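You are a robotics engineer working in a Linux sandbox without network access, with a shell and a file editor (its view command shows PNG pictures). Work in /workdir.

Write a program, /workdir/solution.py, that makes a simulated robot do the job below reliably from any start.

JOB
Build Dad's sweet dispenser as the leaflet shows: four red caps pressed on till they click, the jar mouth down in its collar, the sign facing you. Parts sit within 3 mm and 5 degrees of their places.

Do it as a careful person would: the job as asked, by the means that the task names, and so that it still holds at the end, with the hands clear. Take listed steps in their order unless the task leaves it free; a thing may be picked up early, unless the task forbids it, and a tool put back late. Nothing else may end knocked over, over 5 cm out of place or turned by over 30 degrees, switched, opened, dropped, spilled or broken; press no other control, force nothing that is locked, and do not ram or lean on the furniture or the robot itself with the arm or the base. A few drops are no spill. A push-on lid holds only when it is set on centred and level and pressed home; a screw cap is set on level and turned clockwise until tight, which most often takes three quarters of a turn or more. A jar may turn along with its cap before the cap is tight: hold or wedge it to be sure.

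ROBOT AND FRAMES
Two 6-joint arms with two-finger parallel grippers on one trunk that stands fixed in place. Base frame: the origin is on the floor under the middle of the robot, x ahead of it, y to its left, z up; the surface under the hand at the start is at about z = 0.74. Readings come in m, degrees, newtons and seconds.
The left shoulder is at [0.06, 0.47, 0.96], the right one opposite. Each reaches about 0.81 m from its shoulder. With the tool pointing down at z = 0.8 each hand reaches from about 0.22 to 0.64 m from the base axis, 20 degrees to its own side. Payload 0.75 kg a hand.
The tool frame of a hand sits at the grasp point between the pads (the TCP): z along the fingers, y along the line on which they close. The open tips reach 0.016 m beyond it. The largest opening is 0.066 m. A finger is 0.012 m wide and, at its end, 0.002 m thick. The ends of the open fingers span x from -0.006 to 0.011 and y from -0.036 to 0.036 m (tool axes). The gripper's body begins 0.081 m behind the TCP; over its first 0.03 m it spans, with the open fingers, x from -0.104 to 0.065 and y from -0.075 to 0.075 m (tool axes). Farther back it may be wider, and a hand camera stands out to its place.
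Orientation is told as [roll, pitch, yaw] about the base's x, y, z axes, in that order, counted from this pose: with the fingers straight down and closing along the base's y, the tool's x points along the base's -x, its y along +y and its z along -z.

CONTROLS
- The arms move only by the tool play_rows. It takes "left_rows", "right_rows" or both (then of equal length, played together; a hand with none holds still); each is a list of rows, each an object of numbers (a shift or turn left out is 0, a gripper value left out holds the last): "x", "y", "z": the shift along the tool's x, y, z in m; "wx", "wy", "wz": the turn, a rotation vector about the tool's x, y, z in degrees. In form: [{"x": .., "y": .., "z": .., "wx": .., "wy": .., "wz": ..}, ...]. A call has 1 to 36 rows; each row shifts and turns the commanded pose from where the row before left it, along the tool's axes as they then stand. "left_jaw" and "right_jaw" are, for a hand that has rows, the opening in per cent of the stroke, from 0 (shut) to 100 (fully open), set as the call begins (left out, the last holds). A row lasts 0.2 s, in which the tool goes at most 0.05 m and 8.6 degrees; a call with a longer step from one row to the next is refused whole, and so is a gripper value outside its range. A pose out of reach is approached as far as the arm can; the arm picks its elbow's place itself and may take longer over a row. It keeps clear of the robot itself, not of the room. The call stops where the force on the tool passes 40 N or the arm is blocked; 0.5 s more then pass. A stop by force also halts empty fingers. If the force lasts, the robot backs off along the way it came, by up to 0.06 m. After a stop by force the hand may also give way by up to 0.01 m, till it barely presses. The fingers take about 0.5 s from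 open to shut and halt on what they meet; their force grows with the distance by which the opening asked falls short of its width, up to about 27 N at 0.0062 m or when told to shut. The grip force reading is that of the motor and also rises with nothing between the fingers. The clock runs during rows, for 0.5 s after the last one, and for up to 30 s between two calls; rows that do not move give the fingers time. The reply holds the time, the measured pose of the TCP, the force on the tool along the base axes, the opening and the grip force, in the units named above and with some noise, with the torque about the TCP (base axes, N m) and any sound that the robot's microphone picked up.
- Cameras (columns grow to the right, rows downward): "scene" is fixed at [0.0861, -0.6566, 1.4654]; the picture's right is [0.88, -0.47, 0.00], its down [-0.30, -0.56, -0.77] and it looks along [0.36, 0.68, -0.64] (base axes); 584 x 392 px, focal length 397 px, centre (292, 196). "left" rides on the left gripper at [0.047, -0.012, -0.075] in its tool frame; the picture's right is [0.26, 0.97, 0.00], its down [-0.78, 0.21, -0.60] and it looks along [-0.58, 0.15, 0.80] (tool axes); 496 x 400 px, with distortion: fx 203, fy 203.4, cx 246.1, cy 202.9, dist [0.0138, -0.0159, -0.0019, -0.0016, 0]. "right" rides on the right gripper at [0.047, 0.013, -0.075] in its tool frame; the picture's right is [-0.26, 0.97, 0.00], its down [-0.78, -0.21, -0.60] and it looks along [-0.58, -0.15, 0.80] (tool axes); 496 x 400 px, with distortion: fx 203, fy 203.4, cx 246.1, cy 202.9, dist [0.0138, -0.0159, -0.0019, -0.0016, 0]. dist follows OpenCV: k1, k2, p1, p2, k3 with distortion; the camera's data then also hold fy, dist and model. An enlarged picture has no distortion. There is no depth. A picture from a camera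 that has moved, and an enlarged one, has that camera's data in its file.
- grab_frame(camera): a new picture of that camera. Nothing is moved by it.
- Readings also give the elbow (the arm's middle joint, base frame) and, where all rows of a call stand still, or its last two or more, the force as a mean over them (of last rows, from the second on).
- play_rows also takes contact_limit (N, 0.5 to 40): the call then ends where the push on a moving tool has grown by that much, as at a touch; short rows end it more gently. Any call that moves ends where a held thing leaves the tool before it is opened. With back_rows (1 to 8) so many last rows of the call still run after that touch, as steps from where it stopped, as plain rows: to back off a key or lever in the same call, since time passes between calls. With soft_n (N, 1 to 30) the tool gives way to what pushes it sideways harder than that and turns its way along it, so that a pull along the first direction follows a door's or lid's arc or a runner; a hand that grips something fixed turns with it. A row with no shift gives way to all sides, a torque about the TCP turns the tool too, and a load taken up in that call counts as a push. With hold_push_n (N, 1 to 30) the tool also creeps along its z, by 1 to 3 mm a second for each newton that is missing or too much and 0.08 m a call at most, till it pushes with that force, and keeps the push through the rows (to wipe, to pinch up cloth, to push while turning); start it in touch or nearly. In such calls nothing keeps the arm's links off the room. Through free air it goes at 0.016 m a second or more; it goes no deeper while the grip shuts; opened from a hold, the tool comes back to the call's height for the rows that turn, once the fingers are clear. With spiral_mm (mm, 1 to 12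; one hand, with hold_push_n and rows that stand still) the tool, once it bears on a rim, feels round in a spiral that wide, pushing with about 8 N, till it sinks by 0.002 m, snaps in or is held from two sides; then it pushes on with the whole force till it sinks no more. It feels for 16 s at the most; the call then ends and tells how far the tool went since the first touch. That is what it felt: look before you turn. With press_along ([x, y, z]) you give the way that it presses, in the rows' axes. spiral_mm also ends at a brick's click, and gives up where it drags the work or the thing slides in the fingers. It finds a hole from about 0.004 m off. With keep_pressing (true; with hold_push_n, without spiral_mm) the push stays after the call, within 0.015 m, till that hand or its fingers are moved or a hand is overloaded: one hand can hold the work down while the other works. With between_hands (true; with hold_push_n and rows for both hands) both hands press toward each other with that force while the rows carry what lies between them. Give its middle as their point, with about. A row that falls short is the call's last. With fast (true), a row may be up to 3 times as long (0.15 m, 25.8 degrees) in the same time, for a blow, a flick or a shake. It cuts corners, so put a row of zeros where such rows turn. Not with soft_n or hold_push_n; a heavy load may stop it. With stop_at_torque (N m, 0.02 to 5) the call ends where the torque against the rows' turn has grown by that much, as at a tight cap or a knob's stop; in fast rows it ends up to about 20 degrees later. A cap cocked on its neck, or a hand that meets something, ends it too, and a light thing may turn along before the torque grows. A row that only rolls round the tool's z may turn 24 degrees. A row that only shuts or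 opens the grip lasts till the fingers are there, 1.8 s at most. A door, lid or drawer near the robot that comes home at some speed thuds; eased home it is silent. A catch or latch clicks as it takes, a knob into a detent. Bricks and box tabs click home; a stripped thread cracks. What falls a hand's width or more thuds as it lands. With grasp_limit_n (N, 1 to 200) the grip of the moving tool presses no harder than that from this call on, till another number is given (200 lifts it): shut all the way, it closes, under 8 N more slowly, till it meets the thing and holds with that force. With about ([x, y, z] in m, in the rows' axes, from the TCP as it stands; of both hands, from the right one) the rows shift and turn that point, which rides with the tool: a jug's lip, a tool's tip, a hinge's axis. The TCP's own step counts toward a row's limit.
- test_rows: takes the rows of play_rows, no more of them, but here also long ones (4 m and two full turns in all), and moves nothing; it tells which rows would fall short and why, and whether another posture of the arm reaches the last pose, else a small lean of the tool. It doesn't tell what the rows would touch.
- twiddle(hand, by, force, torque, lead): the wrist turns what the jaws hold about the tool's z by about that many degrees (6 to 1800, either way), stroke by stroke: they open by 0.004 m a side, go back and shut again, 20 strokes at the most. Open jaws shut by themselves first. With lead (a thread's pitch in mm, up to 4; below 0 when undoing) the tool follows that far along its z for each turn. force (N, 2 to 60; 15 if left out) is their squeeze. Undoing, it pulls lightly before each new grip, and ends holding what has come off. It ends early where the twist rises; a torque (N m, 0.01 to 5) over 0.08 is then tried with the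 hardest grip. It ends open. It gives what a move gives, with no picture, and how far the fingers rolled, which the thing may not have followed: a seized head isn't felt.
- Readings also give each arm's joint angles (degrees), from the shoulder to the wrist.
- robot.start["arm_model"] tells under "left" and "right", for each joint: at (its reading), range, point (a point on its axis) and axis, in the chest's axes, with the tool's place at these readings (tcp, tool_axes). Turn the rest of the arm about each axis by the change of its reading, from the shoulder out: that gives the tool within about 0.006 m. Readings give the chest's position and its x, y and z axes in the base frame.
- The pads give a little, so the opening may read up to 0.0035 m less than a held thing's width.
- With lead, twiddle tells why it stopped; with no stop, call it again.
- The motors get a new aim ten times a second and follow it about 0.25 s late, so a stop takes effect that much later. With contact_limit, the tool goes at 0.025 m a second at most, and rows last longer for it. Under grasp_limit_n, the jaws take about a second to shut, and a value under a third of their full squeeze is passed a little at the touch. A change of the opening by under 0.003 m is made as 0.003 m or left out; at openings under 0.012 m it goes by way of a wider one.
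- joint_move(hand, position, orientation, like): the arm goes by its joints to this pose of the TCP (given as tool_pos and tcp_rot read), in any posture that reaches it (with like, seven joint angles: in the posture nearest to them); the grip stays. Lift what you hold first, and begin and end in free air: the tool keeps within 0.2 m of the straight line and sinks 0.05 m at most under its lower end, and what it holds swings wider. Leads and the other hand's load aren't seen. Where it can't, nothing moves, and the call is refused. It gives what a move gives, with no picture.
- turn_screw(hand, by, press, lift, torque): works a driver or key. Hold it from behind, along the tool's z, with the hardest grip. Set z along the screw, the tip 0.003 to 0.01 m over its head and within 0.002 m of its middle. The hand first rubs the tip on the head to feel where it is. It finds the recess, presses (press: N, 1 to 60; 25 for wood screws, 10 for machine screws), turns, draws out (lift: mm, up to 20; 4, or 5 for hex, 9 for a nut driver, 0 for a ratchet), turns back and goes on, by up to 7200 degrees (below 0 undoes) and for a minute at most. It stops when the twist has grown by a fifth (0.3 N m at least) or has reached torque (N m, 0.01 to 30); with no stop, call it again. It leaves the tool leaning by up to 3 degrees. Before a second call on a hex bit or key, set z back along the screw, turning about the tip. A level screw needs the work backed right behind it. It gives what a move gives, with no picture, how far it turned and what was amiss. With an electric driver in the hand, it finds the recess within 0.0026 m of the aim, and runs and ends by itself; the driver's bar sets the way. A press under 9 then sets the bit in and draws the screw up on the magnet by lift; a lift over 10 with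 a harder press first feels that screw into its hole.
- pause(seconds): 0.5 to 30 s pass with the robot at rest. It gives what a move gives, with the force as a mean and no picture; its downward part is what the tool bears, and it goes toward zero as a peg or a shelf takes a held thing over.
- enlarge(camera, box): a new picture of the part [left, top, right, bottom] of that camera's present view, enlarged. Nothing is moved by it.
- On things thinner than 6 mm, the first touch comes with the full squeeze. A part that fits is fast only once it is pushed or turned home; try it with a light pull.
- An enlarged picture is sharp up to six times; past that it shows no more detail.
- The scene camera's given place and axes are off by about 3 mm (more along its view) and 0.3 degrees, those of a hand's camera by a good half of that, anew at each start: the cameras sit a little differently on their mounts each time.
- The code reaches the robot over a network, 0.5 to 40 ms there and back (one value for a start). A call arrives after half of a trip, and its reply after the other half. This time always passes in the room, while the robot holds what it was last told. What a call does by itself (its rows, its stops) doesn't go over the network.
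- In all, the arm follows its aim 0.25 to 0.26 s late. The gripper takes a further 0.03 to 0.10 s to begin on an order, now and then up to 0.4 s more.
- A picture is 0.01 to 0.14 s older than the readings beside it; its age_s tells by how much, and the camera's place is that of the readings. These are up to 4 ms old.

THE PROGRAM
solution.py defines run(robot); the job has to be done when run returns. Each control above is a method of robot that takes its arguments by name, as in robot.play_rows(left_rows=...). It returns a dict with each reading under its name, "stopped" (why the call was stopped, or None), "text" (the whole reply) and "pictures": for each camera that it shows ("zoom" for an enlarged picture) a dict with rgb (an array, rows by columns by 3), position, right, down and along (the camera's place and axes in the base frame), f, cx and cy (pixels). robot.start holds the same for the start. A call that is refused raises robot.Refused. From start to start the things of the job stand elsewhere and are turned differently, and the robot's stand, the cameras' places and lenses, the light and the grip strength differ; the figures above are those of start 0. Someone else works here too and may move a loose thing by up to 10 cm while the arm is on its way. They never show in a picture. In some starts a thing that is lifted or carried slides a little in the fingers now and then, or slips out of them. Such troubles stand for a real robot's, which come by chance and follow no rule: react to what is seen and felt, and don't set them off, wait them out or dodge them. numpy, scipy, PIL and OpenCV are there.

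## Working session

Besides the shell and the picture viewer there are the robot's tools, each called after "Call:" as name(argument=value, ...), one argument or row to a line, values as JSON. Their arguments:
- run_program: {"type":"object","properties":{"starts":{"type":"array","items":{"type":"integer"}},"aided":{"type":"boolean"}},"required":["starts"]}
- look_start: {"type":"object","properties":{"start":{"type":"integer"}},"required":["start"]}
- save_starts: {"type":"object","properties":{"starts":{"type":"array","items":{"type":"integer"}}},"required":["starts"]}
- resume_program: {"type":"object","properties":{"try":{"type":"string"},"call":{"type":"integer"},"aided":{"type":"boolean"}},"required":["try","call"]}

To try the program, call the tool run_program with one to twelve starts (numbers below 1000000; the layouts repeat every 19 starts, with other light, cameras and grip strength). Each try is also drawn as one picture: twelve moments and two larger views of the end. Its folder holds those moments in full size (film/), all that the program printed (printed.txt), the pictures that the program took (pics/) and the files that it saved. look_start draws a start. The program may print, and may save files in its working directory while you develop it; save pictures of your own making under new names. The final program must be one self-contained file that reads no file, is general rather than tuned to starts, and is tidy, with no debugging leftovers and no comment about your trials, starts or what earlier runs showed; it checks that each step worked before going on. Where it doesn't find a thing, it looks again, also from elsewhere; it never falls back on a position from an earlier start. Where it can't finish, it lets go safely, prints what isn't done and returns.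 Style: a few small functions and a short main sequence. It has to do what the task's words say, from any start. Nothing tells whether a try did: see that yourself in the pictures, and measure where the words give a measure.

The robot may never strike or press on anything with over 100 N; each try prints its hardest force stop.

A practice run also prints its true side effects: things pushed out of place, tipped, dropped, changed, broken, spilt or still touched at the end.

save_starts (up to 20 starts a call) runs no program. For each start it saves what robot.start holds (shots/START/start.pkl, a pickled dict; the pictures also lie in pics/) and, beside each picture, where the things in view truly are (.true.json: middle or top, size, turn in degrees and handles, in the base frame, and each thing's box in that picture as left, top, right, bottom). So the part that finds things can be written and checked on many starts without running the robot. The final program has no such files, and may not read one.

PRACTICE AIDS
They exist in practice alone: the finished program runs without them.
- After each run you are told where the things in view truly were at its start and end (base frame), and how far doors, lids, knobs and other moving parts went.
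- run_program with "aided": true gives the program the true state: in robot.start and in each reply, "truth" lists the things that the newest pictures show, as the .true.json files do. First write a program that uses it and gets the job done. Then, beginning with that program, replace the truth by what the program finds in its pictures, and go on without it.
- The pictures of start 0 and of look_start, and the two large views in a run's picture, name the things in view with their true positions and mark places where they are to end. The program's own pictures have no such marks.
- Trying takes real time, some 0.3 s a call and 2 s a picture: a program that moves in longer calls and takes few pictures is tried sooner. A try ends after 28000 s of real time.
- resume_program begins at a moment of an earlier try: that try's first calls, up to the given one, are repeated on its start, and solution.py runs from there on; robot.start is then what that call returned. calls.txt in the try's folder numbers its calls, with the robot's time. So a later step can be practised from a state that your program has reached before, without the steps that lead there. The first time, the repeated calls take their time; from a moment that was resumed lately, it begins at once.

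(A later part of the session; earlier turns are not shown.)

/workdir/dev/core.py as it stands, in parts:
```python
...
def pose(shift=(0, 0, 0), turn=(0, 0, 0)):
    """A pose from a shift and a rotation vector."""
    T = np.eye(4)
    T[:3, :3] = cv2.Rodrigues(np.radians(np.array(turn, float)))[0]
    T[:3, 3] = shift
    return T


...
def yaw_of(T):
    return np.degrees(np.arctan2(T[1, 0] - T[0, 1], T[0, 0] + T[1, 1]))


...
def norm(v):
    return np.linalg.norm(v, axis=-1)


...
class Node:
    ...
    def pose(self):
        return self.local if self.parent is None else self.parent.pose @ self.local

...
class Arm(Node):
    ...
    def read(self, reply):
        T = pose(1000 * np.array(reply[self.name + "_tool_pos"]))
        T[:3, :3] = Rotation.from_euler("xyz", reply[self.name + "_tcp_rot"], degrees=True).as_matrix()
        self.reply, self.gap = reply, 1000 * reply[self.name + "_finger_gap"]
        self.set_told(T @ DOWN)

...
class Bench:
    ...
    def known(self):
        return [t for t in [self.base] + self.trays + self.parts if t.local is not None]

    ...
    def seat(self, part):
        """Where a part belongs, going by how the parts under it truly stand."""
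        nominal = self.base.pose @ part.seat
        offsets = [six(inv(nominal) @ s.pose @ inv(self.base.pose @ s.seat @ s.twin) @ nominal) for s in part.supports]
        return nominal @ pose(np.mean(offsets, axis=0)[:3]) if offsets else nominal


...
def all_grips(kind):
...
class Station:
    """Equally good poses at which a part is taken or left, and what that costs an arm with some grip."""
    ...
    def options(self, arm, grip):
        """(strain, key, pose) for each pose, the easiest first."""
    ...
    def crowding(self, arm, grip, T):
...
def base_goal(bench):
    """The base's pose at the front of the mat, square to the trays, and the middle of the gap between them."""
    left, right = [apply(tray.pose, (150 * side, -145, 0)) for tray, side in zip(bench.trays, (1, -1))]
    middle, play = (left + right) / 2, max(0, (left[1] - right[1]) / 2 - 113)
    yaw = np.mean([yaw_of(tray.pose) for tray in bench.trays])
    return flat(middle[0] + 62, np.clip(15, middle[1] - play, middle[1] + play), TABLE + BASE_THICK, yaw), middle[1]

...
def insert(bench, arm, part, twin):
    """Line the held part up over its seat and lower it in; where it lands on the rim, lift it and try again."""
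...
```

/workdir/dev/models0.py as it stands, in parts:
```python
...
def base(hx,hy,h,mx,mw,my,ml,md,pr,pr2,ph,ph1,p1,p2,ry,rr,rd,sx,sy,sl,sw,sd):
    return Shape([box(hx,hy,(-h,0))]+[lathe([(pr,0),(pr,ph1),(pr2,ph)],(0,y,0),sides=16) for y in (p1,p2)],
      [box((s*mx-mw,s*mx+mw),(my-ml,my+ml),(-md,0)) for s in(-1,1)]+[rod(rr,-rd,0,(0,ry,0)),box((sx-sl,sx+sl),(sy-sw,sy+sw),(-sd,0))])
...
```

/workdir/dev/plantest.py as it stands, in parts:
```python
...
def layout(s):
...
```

```bash
cd /workdir && cat src/p7_job.py solution.py build.py dev/harness.py dev/dry.py dev/dry2.py dev/plantest.py dev/truthy.py
```

```text
# ------------------------------------------------------------------------------------ handling

IN_HAND = (3, 1, 3, 1.2, 3, 1.2)
IN_SEAT = (0.4, 0.4, 0.1, 0.3, 0.3, 0.3)
AT_REST = (2, 2, 1.5, 0.3, 0.3, 0.5)


def note(*words):
    pass


def short_of(arm):
    """How far the tool is from where the last command would leave it."""
    return arm.pose[:3, 3] - arm.tool_at(arm.goal)[:3, 3]


def draw_back(arm, distance):
    arm.slide(backed(arm.pose, distance), 25)
    arm.take_up_lag()


def reach_in(arm, tool, away):
    """Go down the tool's axis to a pose, correcting on the way; draws back if something is in the way."""
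    for distance in (max(away / 2, 16), 7, 0):
        arm.slide(backed(tool, distance))
        if short_of(arm)[2] > 7:
            draw_back(arm, away - distance + 10)
            raise Stuck("something is in the way of the %s hand" % arm.name)
        if distance:
            arm.take_up_lag()


def grasp(bench, arm, thing, grip, gap):
    """Look at a thing from close by, and close the fingers on it."""
    planned, tool = thing.pose, thing.pose @ grip.tool
    away = stand_off(thing, planned, tool)
    park(bench, bench.other(arm))
    if arm.gap < FULL_GAP - 3:
        arm.jaw(FULL_GAP)
    travel(bench, arm, backed(tool, away))
    if not look_again(bench, arm, thing):
        raise Lost(thing)
    if norm(thing.corners - apply(planned, thing.shape.corners)).max() > 9:
        raise Stuck("the %s does not stand as planned" % thing.name)
    if gap < FULL_GAP:
        arm.jaw(gap)
    reach_in(arm, thing.pose @ grip.tool, away)
    note("grasp", thing.name, six(inv(thing.pose @ grip.tool) @ arm.pose))
    arm.jaw(0)
    note(" gap", arm.gap, grip.width, short_of(arm))
    if not grip.width - 3.7 < arm.gap < grip.width + 3:
        arm.jaw(gap)
        draw_back(arm, away)
        raise Stuck("the fingers missed the %s" % thing.name)


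def pick(bench, arm, part, grip):
    grasp(bench, arm, part, grip, min(FULL_GAP, grip.width + 16))
    arm.hold.local, arm.load = pose(PAD), part
    off_centre = apply(inv(arm.pose) @ part.pose @ grip.tool, PAD)[1]
    part.put(pose(-off_centre * arm.pose[:3, 1]) @ part.pose, arm.hold)
    arm.slide(raised(arm.pose, 35))


def watch(bench, arm, target):
    """Refine the pose of the part in the hand, and of the dispenser, from one picture of both."""
    part, built = arm.load, bench.built()
    view = arm.picture(np.vstack([part.corners, apply(target, part.shape.corners * [1.3, 1.3, 1])]))
    loose = {arm.hold: IN_HAND, bench.base: AT_REST, **{s: IN_SEAT for s in part.supports}}
    before = part.pose, bench.base.pose
    agreement = fit([view], [part] + built, loose, bench.known())
    note(" watch", np.array(list(agreement.values())) * 10, six(inv(before[0]) @ part.pose), six(inv(before[1]) @ bench.base.pose))
    return agreement


def lower(arm, target, height):
    """Bring the held part to a height over its target; gives where it is then, seen from the target."""
    arm.slide(raised(target, height) @ inv(arm.carried), 8)
    off = six(inv(target) @ arm.load.pose)
    note("  lower %.1f" % height, off)
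    return off


def insert(bench, arm, part, twin):
    """Line the held part up over its seat and lower it in; where it lands on the rim, lift it and try again."""
    depth = part.kind.depth
    travel(bench, arm, raised(bench.seat(part) @ twin, depth + HOVER) @ inv(arm.carried))
    watch(bench, arm, bench.seat(part) @ twin)
    for _ in range(8):
        for height in (13, 8, 4):
            arm.take_up_lag()
            lower(arm, bench.seat(part) @ twin, depth + height)
        watch(bench, arm, bench.seat(part) @ twin)
        target = bench.seat(part) @ twin
        arm.take_up_lag()
        lower(arm, target, depth + 1.5)
        arm.take_up_lag()
        for height in np.r_[np.arange(depth - 4, 0, -8), -3]:
            reached = lower(arm, target, height)[2]
            if reached > max(height, 0) + 3:
                break
        else:
            return
        lower(arm, target, depth + 18)
    raise Stuck("the %s does not go in" % part.name)


def set_down(bench, arm, target):
    """Put the held part down on a free spot."""
    travel(bench, arm, raised(target, HOVER) @ inv(arm.carried))
    watch(bench, arm, target)
    for height in (10, 4, -3):
        arm.take_up_lag()
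        lower(arm, target, height)


def release(bench, arm, slack, parent):
    """Let go of the part where it is, and draw back."""
    part = arm.load
    arm.relax()
    part.put(part.pose, parent)
    arm.load = None
    arm.jaw(arm.gap + slack)
    draw_back(arm, stand_off(part, part.pose, arm.pose))


def misplacement(bench, part):
    """How far a part is from its seat: mm and degrees."""
    off = inv(bench.base.pose @ part.seat @ part.twin) @ part.pose
    turn = angle(off[:3, 2], Z) if part.kind.twins is ANY_TURN else norm(six(off)[3:])
    return norm(apply(off, part.shape.middle) - part.shape.middle), turn


def inspect(bench, arm, part):
    """Look how a part that was let go of sits in the dispenser."""
    arm.jaw(FULL_GAP)
    view = arm.picture(apply(part.pose, part.shape.corners * [1.3, 1.3, 1]), 1.3)
    agreement = fit([view], bench.built(), {bench.base: AT_REST, part: (1.5, 1.5, 2, 2, 2, 2)}, bench.known())
    note("inspect", part.name, np.array(list(agreement.values())) * 10, six(inv(bench.base.pose @ part.seat @ part.twin) @ part.pose))
    return agreement[part]


class Lost(Stuck):
    def __init__(self, thing):
        super().__init__("the %s is not where it was" % thing.name)
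        self.thing = thing


def install(bench, part):
    for _ in range(3):
        move = plan_move(bench, part)
        note("plan", part.name, move.arm.name, move.final, "%.1f" % move.cost, six(move.grip.tool))
        twin = inv(bench.seat(part)) @ move.target
        pick(bench, move.arm, part, move.grip)
        if move.final:
            insert(bench, move.arm, part, twin)
            release(bench, move.arm, 8, bench.base)
            inspect(bench, move.arm, part)
            return
        set_down(bench, move.arm, move.target)
        release(bench, move.arm, 16, None)


# ------------------------------------------------------------------------------------ the base


def plan_drag(bench, target):
    """The move that takes the base as far as may be towards a pose. Only the land between the mortises turns it."""
    base = bench.base
    for share in (1, 0.7, 0.4, 0.2):
        end, best = between(base.pose, target, share), Move(np.inf)
        grips = [g for g in all_grips(BASE) if g.width > 20 or abs(yaw_of(inv(base.pose) @ end)) < 4]
        for arm in bench.arms:
            smooth = [g for g in grips if all(strain(arm, [between(base.pose, end, s) @ g.tool for s in (a, a + 0.34)]) < np.inf
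                                              for a in (0, 0.33, 0.66))]
            for grip in smooth:
                grip.rank = 0 if grip.width > 20 else 10
            move = best_move([arm], Station(bench, base, [base.pose], 0, 12), Station(bench, base, [end], 0, 12), smooth, best.cost)
            best = move if move.arm else best
        if best.arm:
            return best
    raise Stuck("the base is out of reach")


def drag(bench, move):
    """Grip the base and slide it to a pose, watching it all the way."""
    arm, base, gap = move.arm, bench.base, move.grip.width + 12
    grasp(bench, arm, base, move.grip, gap)
    command = move.target @ inv(base.pose) @ arm.pose
    for _ in range(6):
        before = arm.pose
        arm.slide(command, 8)
        guess = arm.pose @ inv(before) @ base.pose
        base.put(flat(*guess[:2, 3], TABLE + BASE_THICK, yaw_of(guess)))
        seen = look_again(bench, arm, base, 21)
        off = move.target @ inv(base.pose)
        turn = yaw_of(off) if move.grip.width > 20 else 0
        miss = (move.target - base.pose)[:3, 3] * [1, 1, 0]
        note(" drag", seen, six(base.pose), miss, turn, short_of(arm), arm.gap)
        if not seen or norm(miss) < 5 and abs(turn) < 2.5:
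            break
        command = pose(command[:3, 3] + 0.8 * miss, Z * 0.9 * turn) @ pose(-command[:3, 3]) @ command
        if norm(command[:3, 3] - arm.pose[:3, 3]) > 60 or arm.room(command) < 0:
            break
    arm.relax()
    arm.jaw(gap)
    draw_back(arm, 60)
    arm.jaw(FULL_GAP)
    if not look_again(bench, arm, base):
        raise Lost(base)


def bring_base(bench):
    """Slide the base to the front of the mat, where both hands reach it, with its front to the robot."""
    for _ in range(8):
        goal, middle = base_goal(bench)
        (x, y), turn = bench.base.pose[:2, 3], wrap(yaw_of(goal) - yaw_of(bench.base.pose))
        if norm(goal[:2, 3] - (x, y)) < 14 and abs(turn) < 5:
            return
        if abs(turn) > 20:
            centred = abs(y - middle) < 8 and x < goal[0, 3] + 40
            goal = flat(goal[0, 3] + 10, middle, goal[2, 3], yaw_of(bench.base.pose) + centred * np.clip(turn, -100, 100))
        move = plan_drag(bench, goal)
        note("plan drag", move.arm.name, move.cost, move.grip.width, six(move.grip.tool), six(move.target))
        drag(bench, move)
    raise Stuck("the base does not get to its place")
import sys; sys.path.insert(0,'/workdir/dev')
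from harness import *
def run(robot):
    R=Rec(robot); b=Bench(R); install_hooks(R,b)
    try:
        log(calibrate(b)); [log(a.errors) for a in b.arms]; survey(b)
        for t in [b.base]+b.trays+b.parts: log(t.name,None if t.local is None else six(t.pose))
        save_state('survey'); bring_base(b); save_state('base')
        for k,p in enumerate(b.parts[:7]): install(b,p); save_state(str(k))
    except Exception as e: log(traceback.format_exc()[-700:]); print(repr(e))
    CUR['flush']()
import glob,sys
src=''.join(open(f).read()+('\n' if i<0 else '') for i,f in enumerate(sorted(glob.glob('/workdir/src/p*.py'))))
open('/workdir/dev/core.py','w').write(src)
if 'final' in sys.argv: open('/workdir/solution.py','w').write(src)
print(src.count('\n'),'lines')
import pickle,time,os,sys,traceback
import numpy as np, cv2
import core
from core import *
np.set_printoptions(precision=1,suppress=True,linewidth=200)
class Rec:
    def __init__(s,robot):
        s.robot=robot; s.start=robot.start; s.Refused=robot.Refused; s.n=0; s.truth={}; s.note(robot.start); s.log=[]
    def note(s,r):
        tr=r.get('truth')
        if tr: s.truth=tr['things'] if isinstance(tr,dict) else tr
    def __getattr__(s,n):
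        if n.startswith('__'): raise AttributeError(n)
        def f(**k):
            r=getattr(s.robot,n)(**k); s.n+=1; s.note(r); return r
        return f
_log=None
def log(*a):
    global _log
    if _log is None or _log.name!=os.path.abspath('log.txt'): _log=open(os.path.abspath('log.txt'),'a')
    print(*a,file=_log,flush=True)
def overlay(view,things,others=None,scale=1):
    im=cv2.resize(np.clip(255*(view.rgb/255.)**.8,0,255).astype('u1'),None,fx=scale,fy=scale,interpolation=cv2.INTER_CUBIC)
    for t in things:
        e=Edges(view,t,others or things)
        if len(e.ids)<5: continue
        e.measure(1.2)
        for p,a in zip(e.pixels,e.support): cv2.circle(im,tuple(np.round((p+0.5)*scale*16-8).astype(int)),9,(0,255,0) if a>0.5 else (255,0,255),-1,cv2.LINE_AA,4)
    return im
# ---- logging of notes, views, checkpoints
VIEWS=[]; CUR={}
def install_hooks(R,b,keep=True):
    os.makedirs('v',exist_ok=True); CUR.update(R=R,b=b,view=None)
    def flush():
        v=CUR['view']
        if v is not None:
            CUR['view']=None; ts=[]
            for t in b.known():
                n=Thing(t.name,t.kind); n.put(CUR['poses'].get(t.name,t.pose)); ts.append(n)
            cv2.imwrite('v/%03d.jpg'%v.n,np.hstack([np.clip(255*(v.rgb/255.)**.8,0,255).astype('u1'),overlay(v,ts)])[...,::-1],[1,92])
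            if keep: pickle.dump(dict(tag=str(v.n),arm=v.hand,rgb=v.rgb,f=v.f,centre=v.centre,pose=v.pose,fingers=[T for _,T in v.fingers],truth=v.truth,tool=v.tool,gap=v.gap,prior=v.prior,post={t.name:t.pose for t in ts},load=v.load),open('v/%03d.pkl'%v.n,'wb'))
    CUR['flush']=flush; CUR['poses']={}
    if not hasattr(Arm,'_pic'): Arm._pic,Arm._play=Arm.picture,Arm.play
    def pic(a,*x,**k):
        flush(); v=Arm._pic(a,*x,**k); v.n,v.hand,v.truth,v.tool,v.gap=R.n,a.name,R.truth,a.pose,a.gap; v.prior={t.name:t.pose for t in b.known()}; v.load=a.load and a.load.name; CUR['view']=v; return v
    def play(a,*x,**k):
        flush(); Arm._play(a,*x,**k)
        extra=[l for l in a.reply['text'].split('\n') if not l.startswith(('time','left','right','chest'))]
        if any(extra): log('#%d TEXT'%R.n,*extra)
    Arm.picture,Arm.play=pic,play
    core.note=lambda *a:log('#%d'%R.n,*[np.round(x,1) if isinstance(x,(float,np.floating)) else x for x in a])
def save_state(tag):
    R,b=CUR['R'],CUR['b']; CUR['flush'](); nodes=[b.base]+b.trays+b.parts+b.arms+[a.hold for a in b.arms]
    st=dict(n=R.n,nodes=[(n.local,nodes.index(n.parent) if n.parent else None) for n in nodes],arms=[(a.errors,a.aim,a.mount,{k:v for k,v in a.lens.items()},nodes.index(a.load) if a.load else None,a.told,a.gap) for a in b.arms])
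    pickle.dump(st,open('state_%s.pkl'%tag,'wb')); log('== state',tag,'call',R.n,'time',b.arms[0].reply['time'],b.arms[1].reply['time'],'cpu %.0f'%time.process_time())
def load_state(R,fn,start):
    st=pickle.load(open(fn,'rb')); R.n=st['n']; real=R.start; R.start=pickle.load(open(f'/workdir/shots/{start%19}/start.pkl','rb')); b=Bench(R); R.start=real
    nodes=[b.base]+b.trays+b.parts+b.arms+[a.hold for a in b.arms]
    for n,(l,p) in zip(nodes,st['nodes']): n.local,n.parent=l,None if p is None else nodes[p]
    for a,(e,aim,m,lens,ld,told,gap) in zip(b.arms,st['arms']):
        a.errors,a.aim,a.mount,a.lens,a.load,a.gap=e,aim,m,lens,None if ld is None else nodes[ld],gap; a.set_told(told)
        if 'left_tool_pos' in real: a.read(real)
    return b
# crash catcher: kinematic fake robot with stored pictures
import sys,pickle; sys.path.insert(0,'/workdir/dev')
from harness import *
class Fake:
    class Refused(Exception): pass
    def __init__(s,n):
        s.start=pickle.load(open(f'/workdir/shots/{n}/start.pkl','rb')); s.r=dict(s.start); s.calls=0
        s.a={h:Arm(s,h) for h in('left','right')}; s.T={h:a.told for h,a in s.a.items()}
    def play_rows(s,**k):
        s.calls+=1
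        for h in s.T:
            for w in k.get(h+'_rows',[]):
                assert norm([w[a] for a in'xyz'])<=.05 and norm([w['w'+a] for a in'xyz'])<=8.6
                s.T[h]=s.T[h]@pose([1000*w[a] for a in'xyz'],[w['w'+a] for a in'xyz'])
            s.r[h+'_tool_pos']=s.T[h][:3,3]/1000; s.r[h+'_tcp_rot']=Rotation.from_matrix((s.T[h]@DOWN)[:3,:3]).as_euler('xyz',degrees=True)
            if h+'_jaw' in k: s.r[h+'_finger_gap']=k[h+'_jaw']*.00066
        s.r['stopped']=None; return dict(s.r)
    def enlarge(s,camera,box):
        C=s.T[camera]@s.a[camera].mount; p=dict(s.start['pictures'][camera]); z=496/(box[2]-box[0])
        p.update(position=C[:3,3]/1000,right=C[:3,0],down=C[:3,1],along=C[:3,2],f=203*z,cx=(p['cx']-box[0])*z,cy=(p['cy']-box[1])*z); return dict(pictures=dict(zoom=p))
if __name__=='__main__':
    b=Bench(Fake(1)); bf=core.best_fit; core.best_fit=lambda v,t,*a,**k:(bf(v,t,*a,**k),t.put(flat(553,0,768.3,-90)),.9)[2]
    t=time.time(); print(calibrate(b),time.time()-t)
# oracle run: perfect arm, vision replaced by no-ops; catches crashes and planning failures
import sys; sys.path.insert(0,'/workdir/dev')
from plantest import *
def oracle(s):
    b=layout(s); F=b.arms[0].robot
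    core.fit=lambda views,things,loose,others=(),**k:{t:.9 for t in things}
    core.rank_poses=lambda *a,**k:[]
    j=Arm.jaw
    g0=core.grasp
    def grasp(bench,arm,thing,grip,gap): F.w=grip.width; return g0(bench,arm,thing,grip,gap)
    if not hasattr(core,'_g'): core._g=g0
    g0=core._g; core.grasp=grasp; pr=F.play_rows
    def play(**k):
        for h in('left','right'):
            if k.get(h+'_jaw')==0: F.r[h+'_finger_gap']=F.w/1000; del k[h+'_jaw']
        return pr(**k)
    F.play_rows=play
    return b
if __name__=='__main__':
  for s in map(int,sys.argv[1:]):
    b=oracle(s); t0=time.time(); out=[]
    core.note=lambda *a:out.append('%s:%s/%.0f/%.0f'%('drag',a[1][0],a[2],a[3])) if a[0]=='plan drag' else None
    try:
        for a in b.arms: park(b,a)
        bring_base(b)
        for p in b.parts:
            if p.local is None: p.put(b.base.pose@p.seat,b.base)
            else: install(b,p)
    except Stuck as e: out.append(repr(e)+traceback.format_exc().split('\n')[-8 ].strip()[-40:])
    print(s,*out,b.arms[0].robot.calls,'calls %.0fs'%(time.time()-t0),flush=True)
import sys,json; sys.path.insert(0,'/workdir/dev')
from truthy import *
from dry import Fake
def layout(s):
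    b=Bench(Fake(s)); T={}
    for c in('scene','left','right'):
        for t in json.load(open(f'/workdir/shots/{s}/pics/000_{c}.true.json'))['things']: T[t['name'],tuple(t['centre'])]=t
    ts=true_things(T.values())
    for th in [b.base]+b.trays+b.parts:
        m=[t for t in ts if t.kind is th.kind]
        if m: m.sort(key=lambda t:t.pose[1,3]); th.put(m[0].pose); ts.remove(m[0])
    for tray,kinds in zip(b.trays,((BOARD,DRUM),(PANEL,PANE,SIGN))):
        if tray.local is None:
            p=[p for p in b.parts if p.kind in kinds and p.local is not None][0]; tray.put(p.pose@pose(-np.array(RACK_SLOTS[p.kind][0])))
    return b
if __name__=='__main__':
  for s in map(int,sys.argv[1:]):
    b=layout(s); b.base.put(base_goal(b)[0]); print(s,b.base.pose[:2,3].round(),end=' '); t0=time.time()
    for p in b.parts:
        if p.local is None: print('?',end=' '); p.put(b.base.pose@p.seat,b.base); continue
        for k in range(3):
            try: m=plan_move(b,p); arm,g,final,cost=m.arm,m.grip,m.final,m.cost
            except Stuck as e: print(p.name[:5],'STUCK',end=' '); p.put(b.base.pose@p.seat,b.base); break
            print('%s%s:%s%+d/%.0f'%(p.name[:2]+p.name[-1],'' if final else '*',arm.name[0].upper(),np.degrees(np.arcsin(-g.tool[2,0])).round(),cost),end=' ')
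            p.put(m.target,b.base if final else None)
            if final: break
    print('%.0fs'%(time.time()-t0))
import sys; sys.path.insert(0,'/workdir/dev')
from rect2 import *
np.set_printoptions(precision=2)
K={'oak':BASE,'chute':CHUTE,'side board':BOARD,'drum':DRUM,'acrylic':PANE,'dispenser panel':PANEL,'sign':SIGN,'collared':PLATE,'cap':CAP,'jar':JAR,'dish':DISH,'woodwork':WOODWORK_TRAY,'fittings':FITTINGS_TRAY}
def true_things(truth,off=(0,0,0)):
    out=[]
    for t in truth:
        k=[k for n,k in K.items() if n in t['name']]
        if not k: continue
        c=np.array(t['centre'])*1000; T=flat(c[0],c[1],t['foot_top_z'][0]*1000,t['yaw'])
        if k[0] is BASE: T[2,3]=768.3
        if k[0] is DRUM: T[2,3]=c[2]; T=T@pose((-7.5,0,0))
        th=Thing(t['name'],k[0]); th.put(pose(off)@T); out.append(th)
    return out
if __name__=='__main__':
  for s,off in((1,(4.7,-1.4,0)),(9,(2.5,0,0))):
    V,B=load(f'/workdir/runs/015_start{s}/survey.pkl'); D={}
    for v in V:
        if v.tag[:4] not in('tray','back','fron'): continue
        ts=true_things(v.truth,off); logs=np.log(cv2.GaussianBlur(v.rgb.astype('f4'),(0,0),1.5)+6)
        for t in ts:
            P=apply(inv(v.pose)@t.pose,t.kind.patches); ok=v.shows(P,[o for o in ts if o is not t and not o.kind.clear and 'tray' not in o.name])
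            if ok.sum()<4: continue
            px=v.project(P[ok]).round().astype(int); l=logs[px[:,1],px[:,0]]; T0=t.pose
            a=fit([v],[t],{t:(3,3,2,.4,.4,1)},ts)[t]
            D.setdefault(t.name,[]).append(np.r_[np.median(l[:,0]-l[:,1]),np.median(l[:,2]-l[:,1]),np.median(l[:,1]),a,t.pose[:3,3]-T0[:3,3]])
    for n,d in D.items(): d=np.array(d); print(s,n[:16].ljust(16),len(d),d.mean(0),d.std(0),'%.2f'%d[:,3].min())
```

View /workdir/start0/pics/000_scene.png

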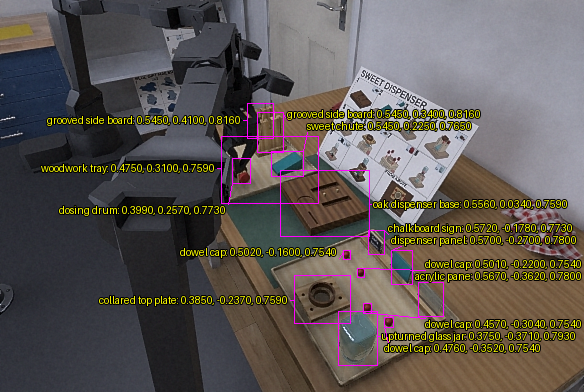

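```bash
cd /workdir && python3 build.py && (time python3 dev/plantest.py 1 5 0 10) 2>&1 | tail; (time python3 dev/dry2.py 1 5 0 ) 2>&1 | tail
```

```text
1344 lines
1 [392. -15.] chute STUCK rid*:L+0/8 rid:R+10/0 led:L+10/1 drm:L-20/2 ace:R-10/0 bal:R-20/3 toe:R-10/2 ca1:R+20/4 ca2:R+20/6 ca3:R-10/2 ca4:R+0/1 jar:R-20/2 dih:L-30/4 sin:R-20/2 6s
5 [ 392. -165.] chute STUCK rid*:L-10/9 rid:R-10/0 led*:L+0/8 led:R-10/0 drm*:L-20/10 drm:R+10/0 ace:R+0/0 bal:R+0/0 toe:R+0/1 ca1:R+0/0 ca2:R+0/0 ca3:R+0/0 ca4:R+0/0 jar:R+0/0 dih:L-40/6 sin:R-10/1 6s
0 [388.  15.] che:L-10/0 rid:L-10/4 led:L+10/0 drm:L-10/1 ace:R-10/1 bal:R+30/4 toe:R-20/4 ca1:R+20/6 ca2*:R+0/11 ca2:L-10/2 ca3:R-10/3 ca4:R-10/1 jar:R-20/3 dih:L-30/4 sin:R-10/1 15s
10 [445.  -7.] che:L+30/4 rid*:L-10/10 rid:R-20/1 led:L-20/2 drm:L-20/6 ace:R-20/3 bal:R+30/11 toe:R-20/5 ca1*:R+20/16 ca1:L-30/5 ca2*:R+0/13 ca2:L-20/4 ca3:R-20/6 ca4:R-10/2 jar:R-30/4 dih:L-30/4 sin:R-20/5 23s

real	0m50.093s
user	0m50.264s
sys	0m0.060s
1 drag:l/12/49 Stuck('no grip takes the chute to its place')else: install(b,p) 13 calls 3s
5 drag:r/0/49 Stuck('no grip takes the chute to its place')else: install(b,p) 13 calls 1s
0 drag:l/6/49 Stuck('no grip takes the cap 2 to its place')else: install(b,p) 193 calls 41s

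real	0m45.449s
user	0m45.652s
sys	0m0.091s
```

```bash
cd /workdir && cat > /tmp/dbg.py <<'E'
import sys; sys.path.insert(0,'/workdir/dev')
from plantest import *
for s in (1,5,6,17,18):
    b=layout(s); b.base.put(base_goal(b)[0]); p=b.parts[0]
    print(s,'chute',six(p.pose),'tray',six(b.trays[0].pose),'base',six(b.base.pose))
    for t in b.known(): 
        if norm(t.middle-p.middle)<130: print('   ',t.name,six(inv(p.pose)@t.pose))
    src=Station(b,p,[p.pose],35,16); st=Station(b,p,[b.seat(p)],30,8)
    for arm in b.arms:
        print(arm.name,[('%.0f'%src.options(arm,g)[0][0],'%.0f'%src.crowding(arm,g,p.pose),'%.0f'%st.options(arm,g)[0][0],'%.0f'%st.crowding(arm,g,b.seat(p))) for g in all_grips(p.kind) if src.options(arm,g)[0][0]<50])
E
python3 /tmp/dbg.py
```

```text
1 chute [545. 225. 746.   0.   0. -90.] tray [475. 240. 740.   0.   0. -90.] base [392.  -15.  768.3   0.    0.  -90. ]
    woodwork tray [-15. -70.  -6.   0.   0.   0.]
    chute [0. 0. 0. 0. 0. 0.]
    right side board [-115.    0.    4.    0.    0.    0.]
left [('3', 'inf', 'inf', 'inf'), ('0', 'inf', 'inf', '0'), ('0', 'inf', '2', '0'), ('1', 'inf', '1', '0'), ('2', 'inf', '1', '0'), ('3', 'inf', '3', '0'), ('4', 'inf', '4', '0'), ('4', 'inf', '4', '0'), ('3', 'inf', '3', '0'), ('1', 'inf', '1', '0'), ('1', 'inf', '1', '0'), ('0', 'inf', '3', '0'), ('0', 'inf', 'inf', 'inf'), ('4', 'inf', 'inf', 'inf')]
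right []
5 chute [545.  75. 746.   0.   0. -90.] tray [475.  90. 740.   0.   0. -90.] base [ 392.  -165.   768.3    0.     0.   -90. ]
    woodwork tray [-15. -70.  -6.   0.   0.   0.]
    chute [0. 0. 0. 0. 0. 0.]
    right side board [-115.    0.    4.    0.    0.    0.]
left [('7', 'inf', 'inf', '1'), ('1', 'inf', 'inf', '0'), ('1', 'inf', 'inf', '0'), ('3', 'inf', 'inf', '0'), ('4', 'inf', 'inf', 'inf'), ('4', 'inf', 'inf', 'inf'), ('3', 'inf', 'inf', '0'), ('1', 'inf', 'inf', '0'), ('2', 'inf', 'inf', '0')]
right []
6 chute [495. 275. 746.   0.   0. -90.] tray [425. 290. 740.   0.   0. -90.] base [342.   35.  768.3   0.    0.  -90. ]
    woodwork tray [-15. -70.  -6.   0.   0.   0.]
    chute [0. 0. 0. 0. 0. 0.]
    right side board [-115.    0.    4.    0.    0.    0.]
left [('1', 'inf', '5', '0'), ('0', 'inf', '1', '0'), ('0', 'inf', '0', '0'), ('0', 'inf', '0', '0'), ('1', 'inf', '1', '0'), ('3', 'inf', '3', '0'), ('4', 'inf', '4', '0'), ('4', 'inf', '4', '0'), ('3', 'inf', '3', '0'), ('1', 'inf', '1', '0'), ('0', 'inf', '0', '0'), ('0', 'inf', '0', '0'), ('0', 'inf', '1', '0'), ('1', 'inf', '6', '0')]
right []
17 chute [545. 125. 746.   0.   0. -90.] tray [475. 140. 740.   0.   0. -90.] base [ 391.32 -113.25  768.3    -0.     -0.    -90.5 ]
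    woodwork tray [-15. -70.  -6.   0.   0.   0.]
    chute [0. 0. 0. 0. 0. 0.]
    right side board [-115.    0.    4.    0.    0.    0.]
left [('7', 'inf', 'inf', '0'), ('1', 'inf', 'inf', 'inf'), ('1', 'inf', 'inf', 'inf'), ('1', 'inf', 'inf', 'inf'), ('3', 'inf', 'inf', 'inf'), ('4', 'inf', 'inf', 'inf'), ('4', 'inf', 'inf', 'inf'), ('3', 'inf', 'inf', 'inf'), ('1', 'inf', 'inf', 'inf'), ('1', 'inf', 'inf', 'inf'), ('1', 'inf', 'inf', 'inf')]
right []
18 chute [545. 175. 746.   0.   0. -90.] tray [475. 190. 740.   0.   0. -90.] base [392.  -65.  768.3   0.    0.  -90. ]
    woodwork tray [-15. -70.  -6.   0.   0.   0.]
    chute [0. 0. 0. 0. 0. 0.]
    right side board [-115.    0.    4.    0.    0.    0.]
left [('1', 'inf', 'inf', 'inf'), ('0', 'inf', 'inf', 'inf'), ('1', 'inf', 'inf', '1'), ('1', 'inf', '5', '0'), ('3', 'inf', '4', '0'), ('4', 'inf', '5', '0'), ('4', 'inf', '5', '0'), ('3', 'inf', '4', '0'), ('1', 'inf', '5', '0'), ('1', 'inf', 'inf', 'inf'), ('0', 'inf', 'inf', 'inf'), ('1', 'inf', 'inf', 'inf')]
right []
```

```bash
cd /workdir && python3 - <<'E'
import re
s=open('dev/plantest.py').read()
old=s[s.index("    for tray,kinds in zip(b.trays"):s.index("    return b")]
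new='''    if b.trays[1].local is None:
        p=[p for p in b.parts if p.kind in (SIGN,PANEL,PANE) and p.local is not None][0]; b.trays[1].put(p.pose@pose(-np.array(RACK_SLOTS[p.kind][0])))
    if b.trays[0].local is None: b.trays[0].put(pose((0,580,0))@b.trays[1].pose)
    for k,p in enumerate(b.parts[1:3]):
        p.put(b.trays[0].pose@pose(RACK_SLOTS[BOARD][1-k]))
'''
s=s.replace(old,new)
open('dev/plantest.py','w').write(s)
E
cat > /tmp/lay.py <<'E'
import sys; sys.path.insert(0,'/workdir/dev')
from plantest import *
for s in range(19):
    b=layout(s); f=lambda t:'?' if t.local is None else '%d,%d,%d'%(*t.pose[:2,3],yaw_of(t.pose))
    print(s,'B',f(b.base),'T',f(b.trays[0]),f(b.trays[1]),'|',*[p.name[:2]+':'+f(p) for p in b.parts if p.kind in(CHUTE,PLATE,CAP,JAR,DISH)])
E
python3 /tmp/lay.py
```

```text
0 B 556,34,-95 T 475,310,-90 463,-268,-91 | ch:545,225,-90 to:385,-237,-4 ca:476,-352,119 ca:457,-304,67 ca:501,-220,-91 ca:502,-160,-91 ja:375,-371,89 di:382,488,-94
1 B 553,0,-90 T 475,310,-90 475,-270,-90 | ch:545,225,-90 to:402,-218,29 ca:483,-322,-179 ca:510,-282,-90 ca:510,-222,-90 ca:510,-162,-90 ja:419,-362,-16 di:383,409,-122
2 B 479,-19,-100 T 427,268,-90 422,-323,-93 | ch:497,184,-90 to:365,-250,-73 ca:391,-384,55 ca:431,-351,-119 ca:460,-278,-93 ca:463,-218,-93 ja:323,-439,107 di:332,445,-95
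3 B 537,-95,-92 T 475,210,-90 475,-370,-90 | ch:545,125,-90 to:422,-326,-56 ca:453,-419,13 ca:510,-322,-90 ca:510,-262,-90 ca:? ja:396,-430,-84 di:446,327,37
4 B 437,-26,-87 T 375,260,-90 374,-318,-91 | ch:445,175,-90 to:334,-226,161 ca:383,-380,8 ca:393,-325,-37 ca:412,-271,-91 ca:414,-211,-91 ja:292,-331,111 di:300,355,-90
5 B 511,-135,-77 T 475,160,-90 475,-420,-90 | ch:545,75,-90 to:400,-340,-90 ca:510,-492,-90 ca:505,-453,-23 ca:510,-372,-90 ca:510,-312,-90 ja:389,-537,179 di:440,276,-158
6 B 484,76,-87 T 425,360,-90 425,-220,-90 | ch:495,275,-90 to:350,-140,-90 ca:406,-292,-173 ca:403,-216,-48 ca:460,-172,-90 ca:460,-112,-90 ja:308,-236,68 di:350,455,-90
7 B 426,-79,-95 T 375,210,-90 375,-370,-90 | ch:452,130,-89 to:300,-290,-90 ca:337,-427,-82 ca:336,-367,124 ca:410,-322,-90 ca:410,-262,-90 ja:286,-485,28 di:327,321,-107
8 B 470,83,-90 T 425,360,-90 425,-220,-90 | ch:495,275,-90 to:350,-140,-90 ca:418,-199,-14 ca:460,-172,-90 ca:460,-112,-90 ca:? ja:346,-312,76 di:383,466,-174
9 B 462,-76,156 T 425,210,-90 425,-370,-90 | ch:495,125,-90 to:353,-302,81 ca:405,-422,-123 ca:430,-381,-69 ca:460,-322,-90 ca:460,-262,-90 ja:322,-462,-161 di:376,330,-33
10 B 604,-49,-93 T 525,261,-88 525,-320,-90 | ch:598,178,-88 to:450,-240,-90 ca:523,-356,116 ca:486,-320,-112 ca:560,-272,-90 ca:560,-212,-90 ja:454,-411,96 di:453,324,-139
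11 B 458,-21,79 T 425,262,-89 425,-320,-90 | ch:496,178,-89 to:350,-240,-90 ca:413,-379,141 ca:459,-371,-73 ca:460,-272,-90 ca:460,-212,-90 ja:343,-339,-40 di:366,367,-70
12 B 514,15,-94 T 419,303,-89 419,-277,-89 | ch:495,225,-90 to:335,-230,86 ca:387,-306,-75 ca:440,-285,-62 ca:453,-229,-89 ca:452,-169,-89 ja:304,-333,-69 di:350,405,-90
13 B 519,18,-76 T 476,315,-90 475,-270,-90 | ch:546,230,-90 to:425,-217,-136 ca:435,-367,148 ca:510,-222,-90 ca:510,-162,-90 ca:? ja:358,-377,-109 di:434,394,18
14 B 414,-8,-171 T 377,260,-89 375,-320,-90 | ch:447,175,-89 to:300,-240,-90 ca:376,-392,-113 ca:372,-329,36 ca:410,-272,-90 ca:410,-212,-90 ja:314,-440,1 di:288,329,9
15 B 516,11,14 T 475,310,-90 471,-274,-94 | ch:545,225,-90 to:403,-190,-94 ca:462,-299,-12 ca:506,-289,-94 ca:510,-229,-94 ca:514,-169,-94 ja:397,-275,-4 di:419,377,-20
16 B 492,11,-92 T 425,310,-90 425,-270,-90 | ch:495,225,-90 to:350,-190,-90 ca:421,-362,-57 ca:417,-271,-55 ca:460,-222,-90 ca:460,-162,-90 ja:327,-370,-62 di:368,402,-63
17 B 557,-95,-92 T 471,211,-91 471,-369,-91 | ch:545,125,-90 to:398,-288,-91 ca:481,-453,-58 ca:437,-450,71 ca:507,-321,-91 ca:508,-261,-91 ja:385,-442,-91 di:420,290,16
18 B 544,-26,77 T 475,260,-90 475,-320,-90 | ch:545,175,-90 to:399,-279,-139 ca:510,-392,-90 ca:494,-353,149 ca:510,-272,-90 ca:510,-212,-90 ja:360,-390,180 di:425,329,-29
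```

```bash
cd /workdir && (python3 dev/dry2.py 1 5 6 17 18 8 9 11 14 > /tmp/dry2.txt 2>&1 &)
```

```text
(no output)
```

Call:
run_program(
  starts=[1],
  aided=true,
)

```text
start 1: the program ran to its end; ended at 83 s after 46 calls; force stops 0; side effects: none; picture: runs/016_start1/film.png
truly, at the start (base frame, m): oak dispenser base middle [0.553, 0.0, 0.759], turned -90.0 degrees; sweet chute middle [0.545, 0.225, 0.765], turned -90.0 degrees; grooved side board middle [0.545, 0.34, 0.816], turned -90.0 degrees; grooved side board middle [0.545, 0.41, 0.816], turned -90.0 degrees; dosing drum middle [0.399, 0.257, 0.773], turned -90.0 degrees; dispenser panel middle [0.58, -0.27, 0.78], turned -90.0 degrees; acrylic pane middle [0.58, -0.362, 0.78], turned -90.0 degrees; collared top plate middle [0.402, -0.218, 0.759], turned 30.0 degrees; upturned glass jar middle [0.419, -0.362, 0.793], turned -16.0 degrees; sweet dish middle [0.383, 0.409, 0.755], turned -122.0 degrees; chalkboard sign middle [0.58, -0.178, 0.773], turned -90.0 degrees; dowel cap middle [0.51, -0.162, 0.754], turned -90.0 degrees; dowel cap middle [0.483, -0.322, 0.754], turned -179.0 degrees; dowel cap middle [0.51, -0.222, 0.754], turned -90.0 degrees; dowel cap middle [0.51, -0.282, 0.754], turned -90.0 degrees; fittings tray middle [0.475, -0.27, 0.751], turned -90.0 degrees
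truly, at the end (base frame, m): oak dispenser base middle [0.578, 0.047, 0.759], turned -90.0 degrees; sweet chute middle [0.545, 0.225, 0.765], turned -90.0 degrees; grooved side board middle [0.545, 0.34, 0.816], turned -90.0 degrees; grooved side board middle [0.545, 0.41, 0.816], turned -90.0 degrees; dosing drum middle [0.399, 0.257, 0.773], turned -90.0 degrees; dispenser panel middle [0.58, -0.27, 0.78], turned -90.0 degrees; acrylic pane middle [0.58, -0.362, 0.78], turned -90.0 degrees; collared top plate middle [0.402, -0.218, 0.759], turned 30.0 degrees; upturned glass jar middle [0.419, -0.362, 0.793], turned -16.0 degrees; sweet dish middle [0.383, 0.409, 0.755], turned -122.0 degrees; chalkboard sign middle [0.58, -0.178, 0.773], turned -90.0 degrees; dowel cap middle [0.51, -0.162, 0.754], turned -90.0 degrees; dowel cap middle [0.483, -0.322, 0.754], turned -179.0 degrees; dowel cap middle [0.51, -0.222, 0.754], turned -90.0 degrees; dowel cap middle [0.51, -0.282, 0.754], turned -90.0 degrees; sweet dispenser leaflet middle [0.784, 0.034, 0.873], turned -98.0 degrees
Lost('the base is not where it was')
```

```bash
cd /workdir && cat runs/016_start1/log.txt; ls runs/016_start1/v; cat runs/016_start1/calls.txt | cut -c1-150 | tail -30; cat /tmp/dry2.txt; cat mont.py
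```

```text
[0.7 2.  2.4 2.5 1.3 2.4 1.9 2.5 1.5 0.8 1.5 0.7 0.6 1.4]
[ 0.2 -0.3 -0.3 -0.8 -1.3  1.4 -2.3 -0.2 -1.8  0.  -0.2  0.   0.6 -0.1  3.5  0.1  0.8  0. ]
[ 0.3  0.2  0.1 -1.  -1.8  2.7  0.2  1.1 -1.4  0.4 -0.   0.  -0.6  0.1  1.3 -0.2  0.1  0. ]
base [556.9  -1.7 768.3  -0.   -0.  -90.1]
woodwork tray [482.  309.  739.3  -0.4   0.2 -90. ]
fittings tray [ 480.1 -274.2  736.8    0.6   -0.   -89.7]
chute [549.2 223.4 745.7  -0.   -0.  -90.3]
right side board [550.7 409.3 748.3  -0.2   0.2 -90.2]
left side board [550.3 339.1 748.3  -0.2   0.2 -90. ]
drum [403.6 264.1 771.9  -0.4   0.2 -90.1]
acrylic pane [ 585.1 -364.6  747.     0.6   -0.1  -89.1]
back panel [ 587.4 -272.6  747.6    0.5   -0.   -90.9]
top plate [ 406.3 -219.5  745.4   -0.     0.    29.6]
cap 1 [ 514.1 -164.   746.     0.    -0.     0. ]
cap 2 [ 514.  -223.9  746.    -0.    -0.    -0. ]
cap 3 [ 486.7 -323.8  746.    -0.    -0.    -0.1]
cap 4 [ 513.8 -283.8  746.     0.    -0.    -0. ]
jar [ 522.8 -104.1  740.2    0.1   -0.    85.2]
dish [707.1  79.  739.9   0.    0.   -0.1]
sign [ 583.  -180.3  748.1    0.6   -0.   -89.5]
== state survey call 44 time 67.0 76.4 cpu 17
#44 plan drag left 15.7 7.4 [  -4.    -2.    17.5 -139.3  -80.4  -37.3] [397.7  15.  768.3   0.    0.  -89.8]
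Traceback (most recent call last):
  File "solution.py", line 8, in run
    save_state('survey'); bring_base(b); save_state('base')
                          ~~~~~~~~~~^^^
  File "/workdir/dev/core.py", line 1343, in bring_base
    drag(bench, move)
    ~~~~^^^^^^^^^^^^^
  File "/workdir/dev/core.py", line 1306, in drag
    grasp(bench, arm, base, move.grip, gap)
    ~~~~~^^^^^^^^^^^^^^^^^^^^^^^^^^^^^^^^^^
  File "/workdir/dev/core.py", line 1160, in grasp
    raise Lost(thing)
core.Lost: the base is not where it was

004.jpg
004.pkl
006.jpg
006.pkl
008.jpg
008.pkl
010.jpg
010.pkl
012.jpg
012.pkl
014.jpg
014.pkl
016.jpg
016.pkl
018.jpg
018.pkl
021.jpg
021.pkl
023.jpg
023.pkl
025.jpg
025.pkl
027.jpg
027.pkl
029.jpg
029.pkl
031.jpg
031.pkl
033.jpg
033.pkl
036.jpg
036.pkl
038.jpg
038.pkl
041.jpg
041.pkl
043.jpg
043.pkl
046.jpg
046.pkl
17 29.2 s play_rows
18 29.2 s enlarge
19 33.6 s play_rows
20 37.1 s play_rows
21 37.1 s enlarge
22 40.5 s play_rows
23 40.5 s enlarge
24 43.1 s play_rows
25 43.1 s enlarge
26 46.8 s play_rows
27 46.8 s enlarge
28 49.9 s play_rows
29 49.9 s enlarge
30 52.4 s play_rows
31 52.4 s enlarge
32 55.8 s play_rows
33 55.8 s enlarge
34 59.6 s play_rows
35 61.7 s play_rows
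36 61.7 s enlarge
37 63.8 s play_rows
38 63.9 s enlarge
39 67.0 s play_rows
40 68.9 s play_rows
41 68.9 s enlarge
42 71.0 s play_rows
43 71.0 s enlarge
44 76.4 s play_rows
45 82.8 s play_rows
46 82.8 s enlarge
1 drag:l/12/49 Stuck('no grip takes the cap 2 to its place')else: install(b,p) 192 calls 36s
5 drag:r/0/49 Stuck('no clear way for the right arm')~~~~~~^^^^^^^^^^^^^^^^^^^^^^^^^^^^^ 72 calls 2s
6 drag:l/0/49 Stuck('no clear way for the left arm')~~~~~~^^^^^^^^^^^^^^^^^^^^^^^^^^^^^ 258 calls 9s
17 drag:r/2/49 Stuck('no clear way for the right arm')~~~~~~^^^^^^^^^^^^^^^^^^^^^^^^^^^^^ 55 calls 2s
18 drag:l/5/49 drag:r/0/49 drag:r/0/49 drag:r/0/49 Stuck('no clear way for the right arm')~~~~~~^^^^^^^^^^^^^^^^^^^^^^^^^^^^^ 88 calls 3s
8 drag:l/0/49 Stuck('no clear way for the left arm')~~~~~~^^^^^^^^^^^^^^^^^^^^^^^^^^^^^ 241 calls 9s
9 drag:r/0/49 drag:r/0/49 drag:r/0/49 Stuck('no clear way for the right arm')~~~~~~^^^^^^^^^^^^^^^^^^^^^^^^^^^^^ 77 calls 3s
11 drag:r/1/49 drag:r/0/49 drag:r/0/49 drag:r/0/49 Stuck('no clear way for the left arm')~~~~~~^^^^^^^^^^^^^^^^^^^^^^^^^^^^^ 292 calls 11s
14 drag:r/0/49 drag:r/0/49 drag:r/0/49 Stuck('no clear way for the left arm')~~~~~~^^^^^^^^^^^^^^^^^^^^^^^^^^^^^ 280 calls 11s
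import sys
from PIL import Image, ImageDraw
def mont(fs,cols,out='/tmp/m.png',scale=1.0,label=True):
    ims=[Image.open(f).convert('RGB') for f in fs]
    W=max(i.size[0] for i in ims);H=max(i.size[1] for i in ims)
    M=Image.new('RGB',(W*cols,H*((len(ims)+cols-1)//cols)))
    for i,im in enumerate(ims):
        if label: ImageDraw.Draw(im).text((3,3),fs[i].split('/')[-1],fill=(255,255,0))
        M.paste(im,((i%cols)*W,(i//cols)*H))
    if scale!=1: M=M.resize((int(M.size[0]*scale),int(M.size[1]*scale)),Image.LANCZOS)
    M.save(out)
if __name__=='__main__':
    mont(sys.argv[3:],int(sys.argv[1]),scale=float(sys.argv[2]))
```

```bash
cd /workdir/runs/016_start1/v && python3 /workdir/mont.py 1 1 036.jpg 038.jpg 041.jpg 043.jpg 046.jpg
```

```text
(no output)
```

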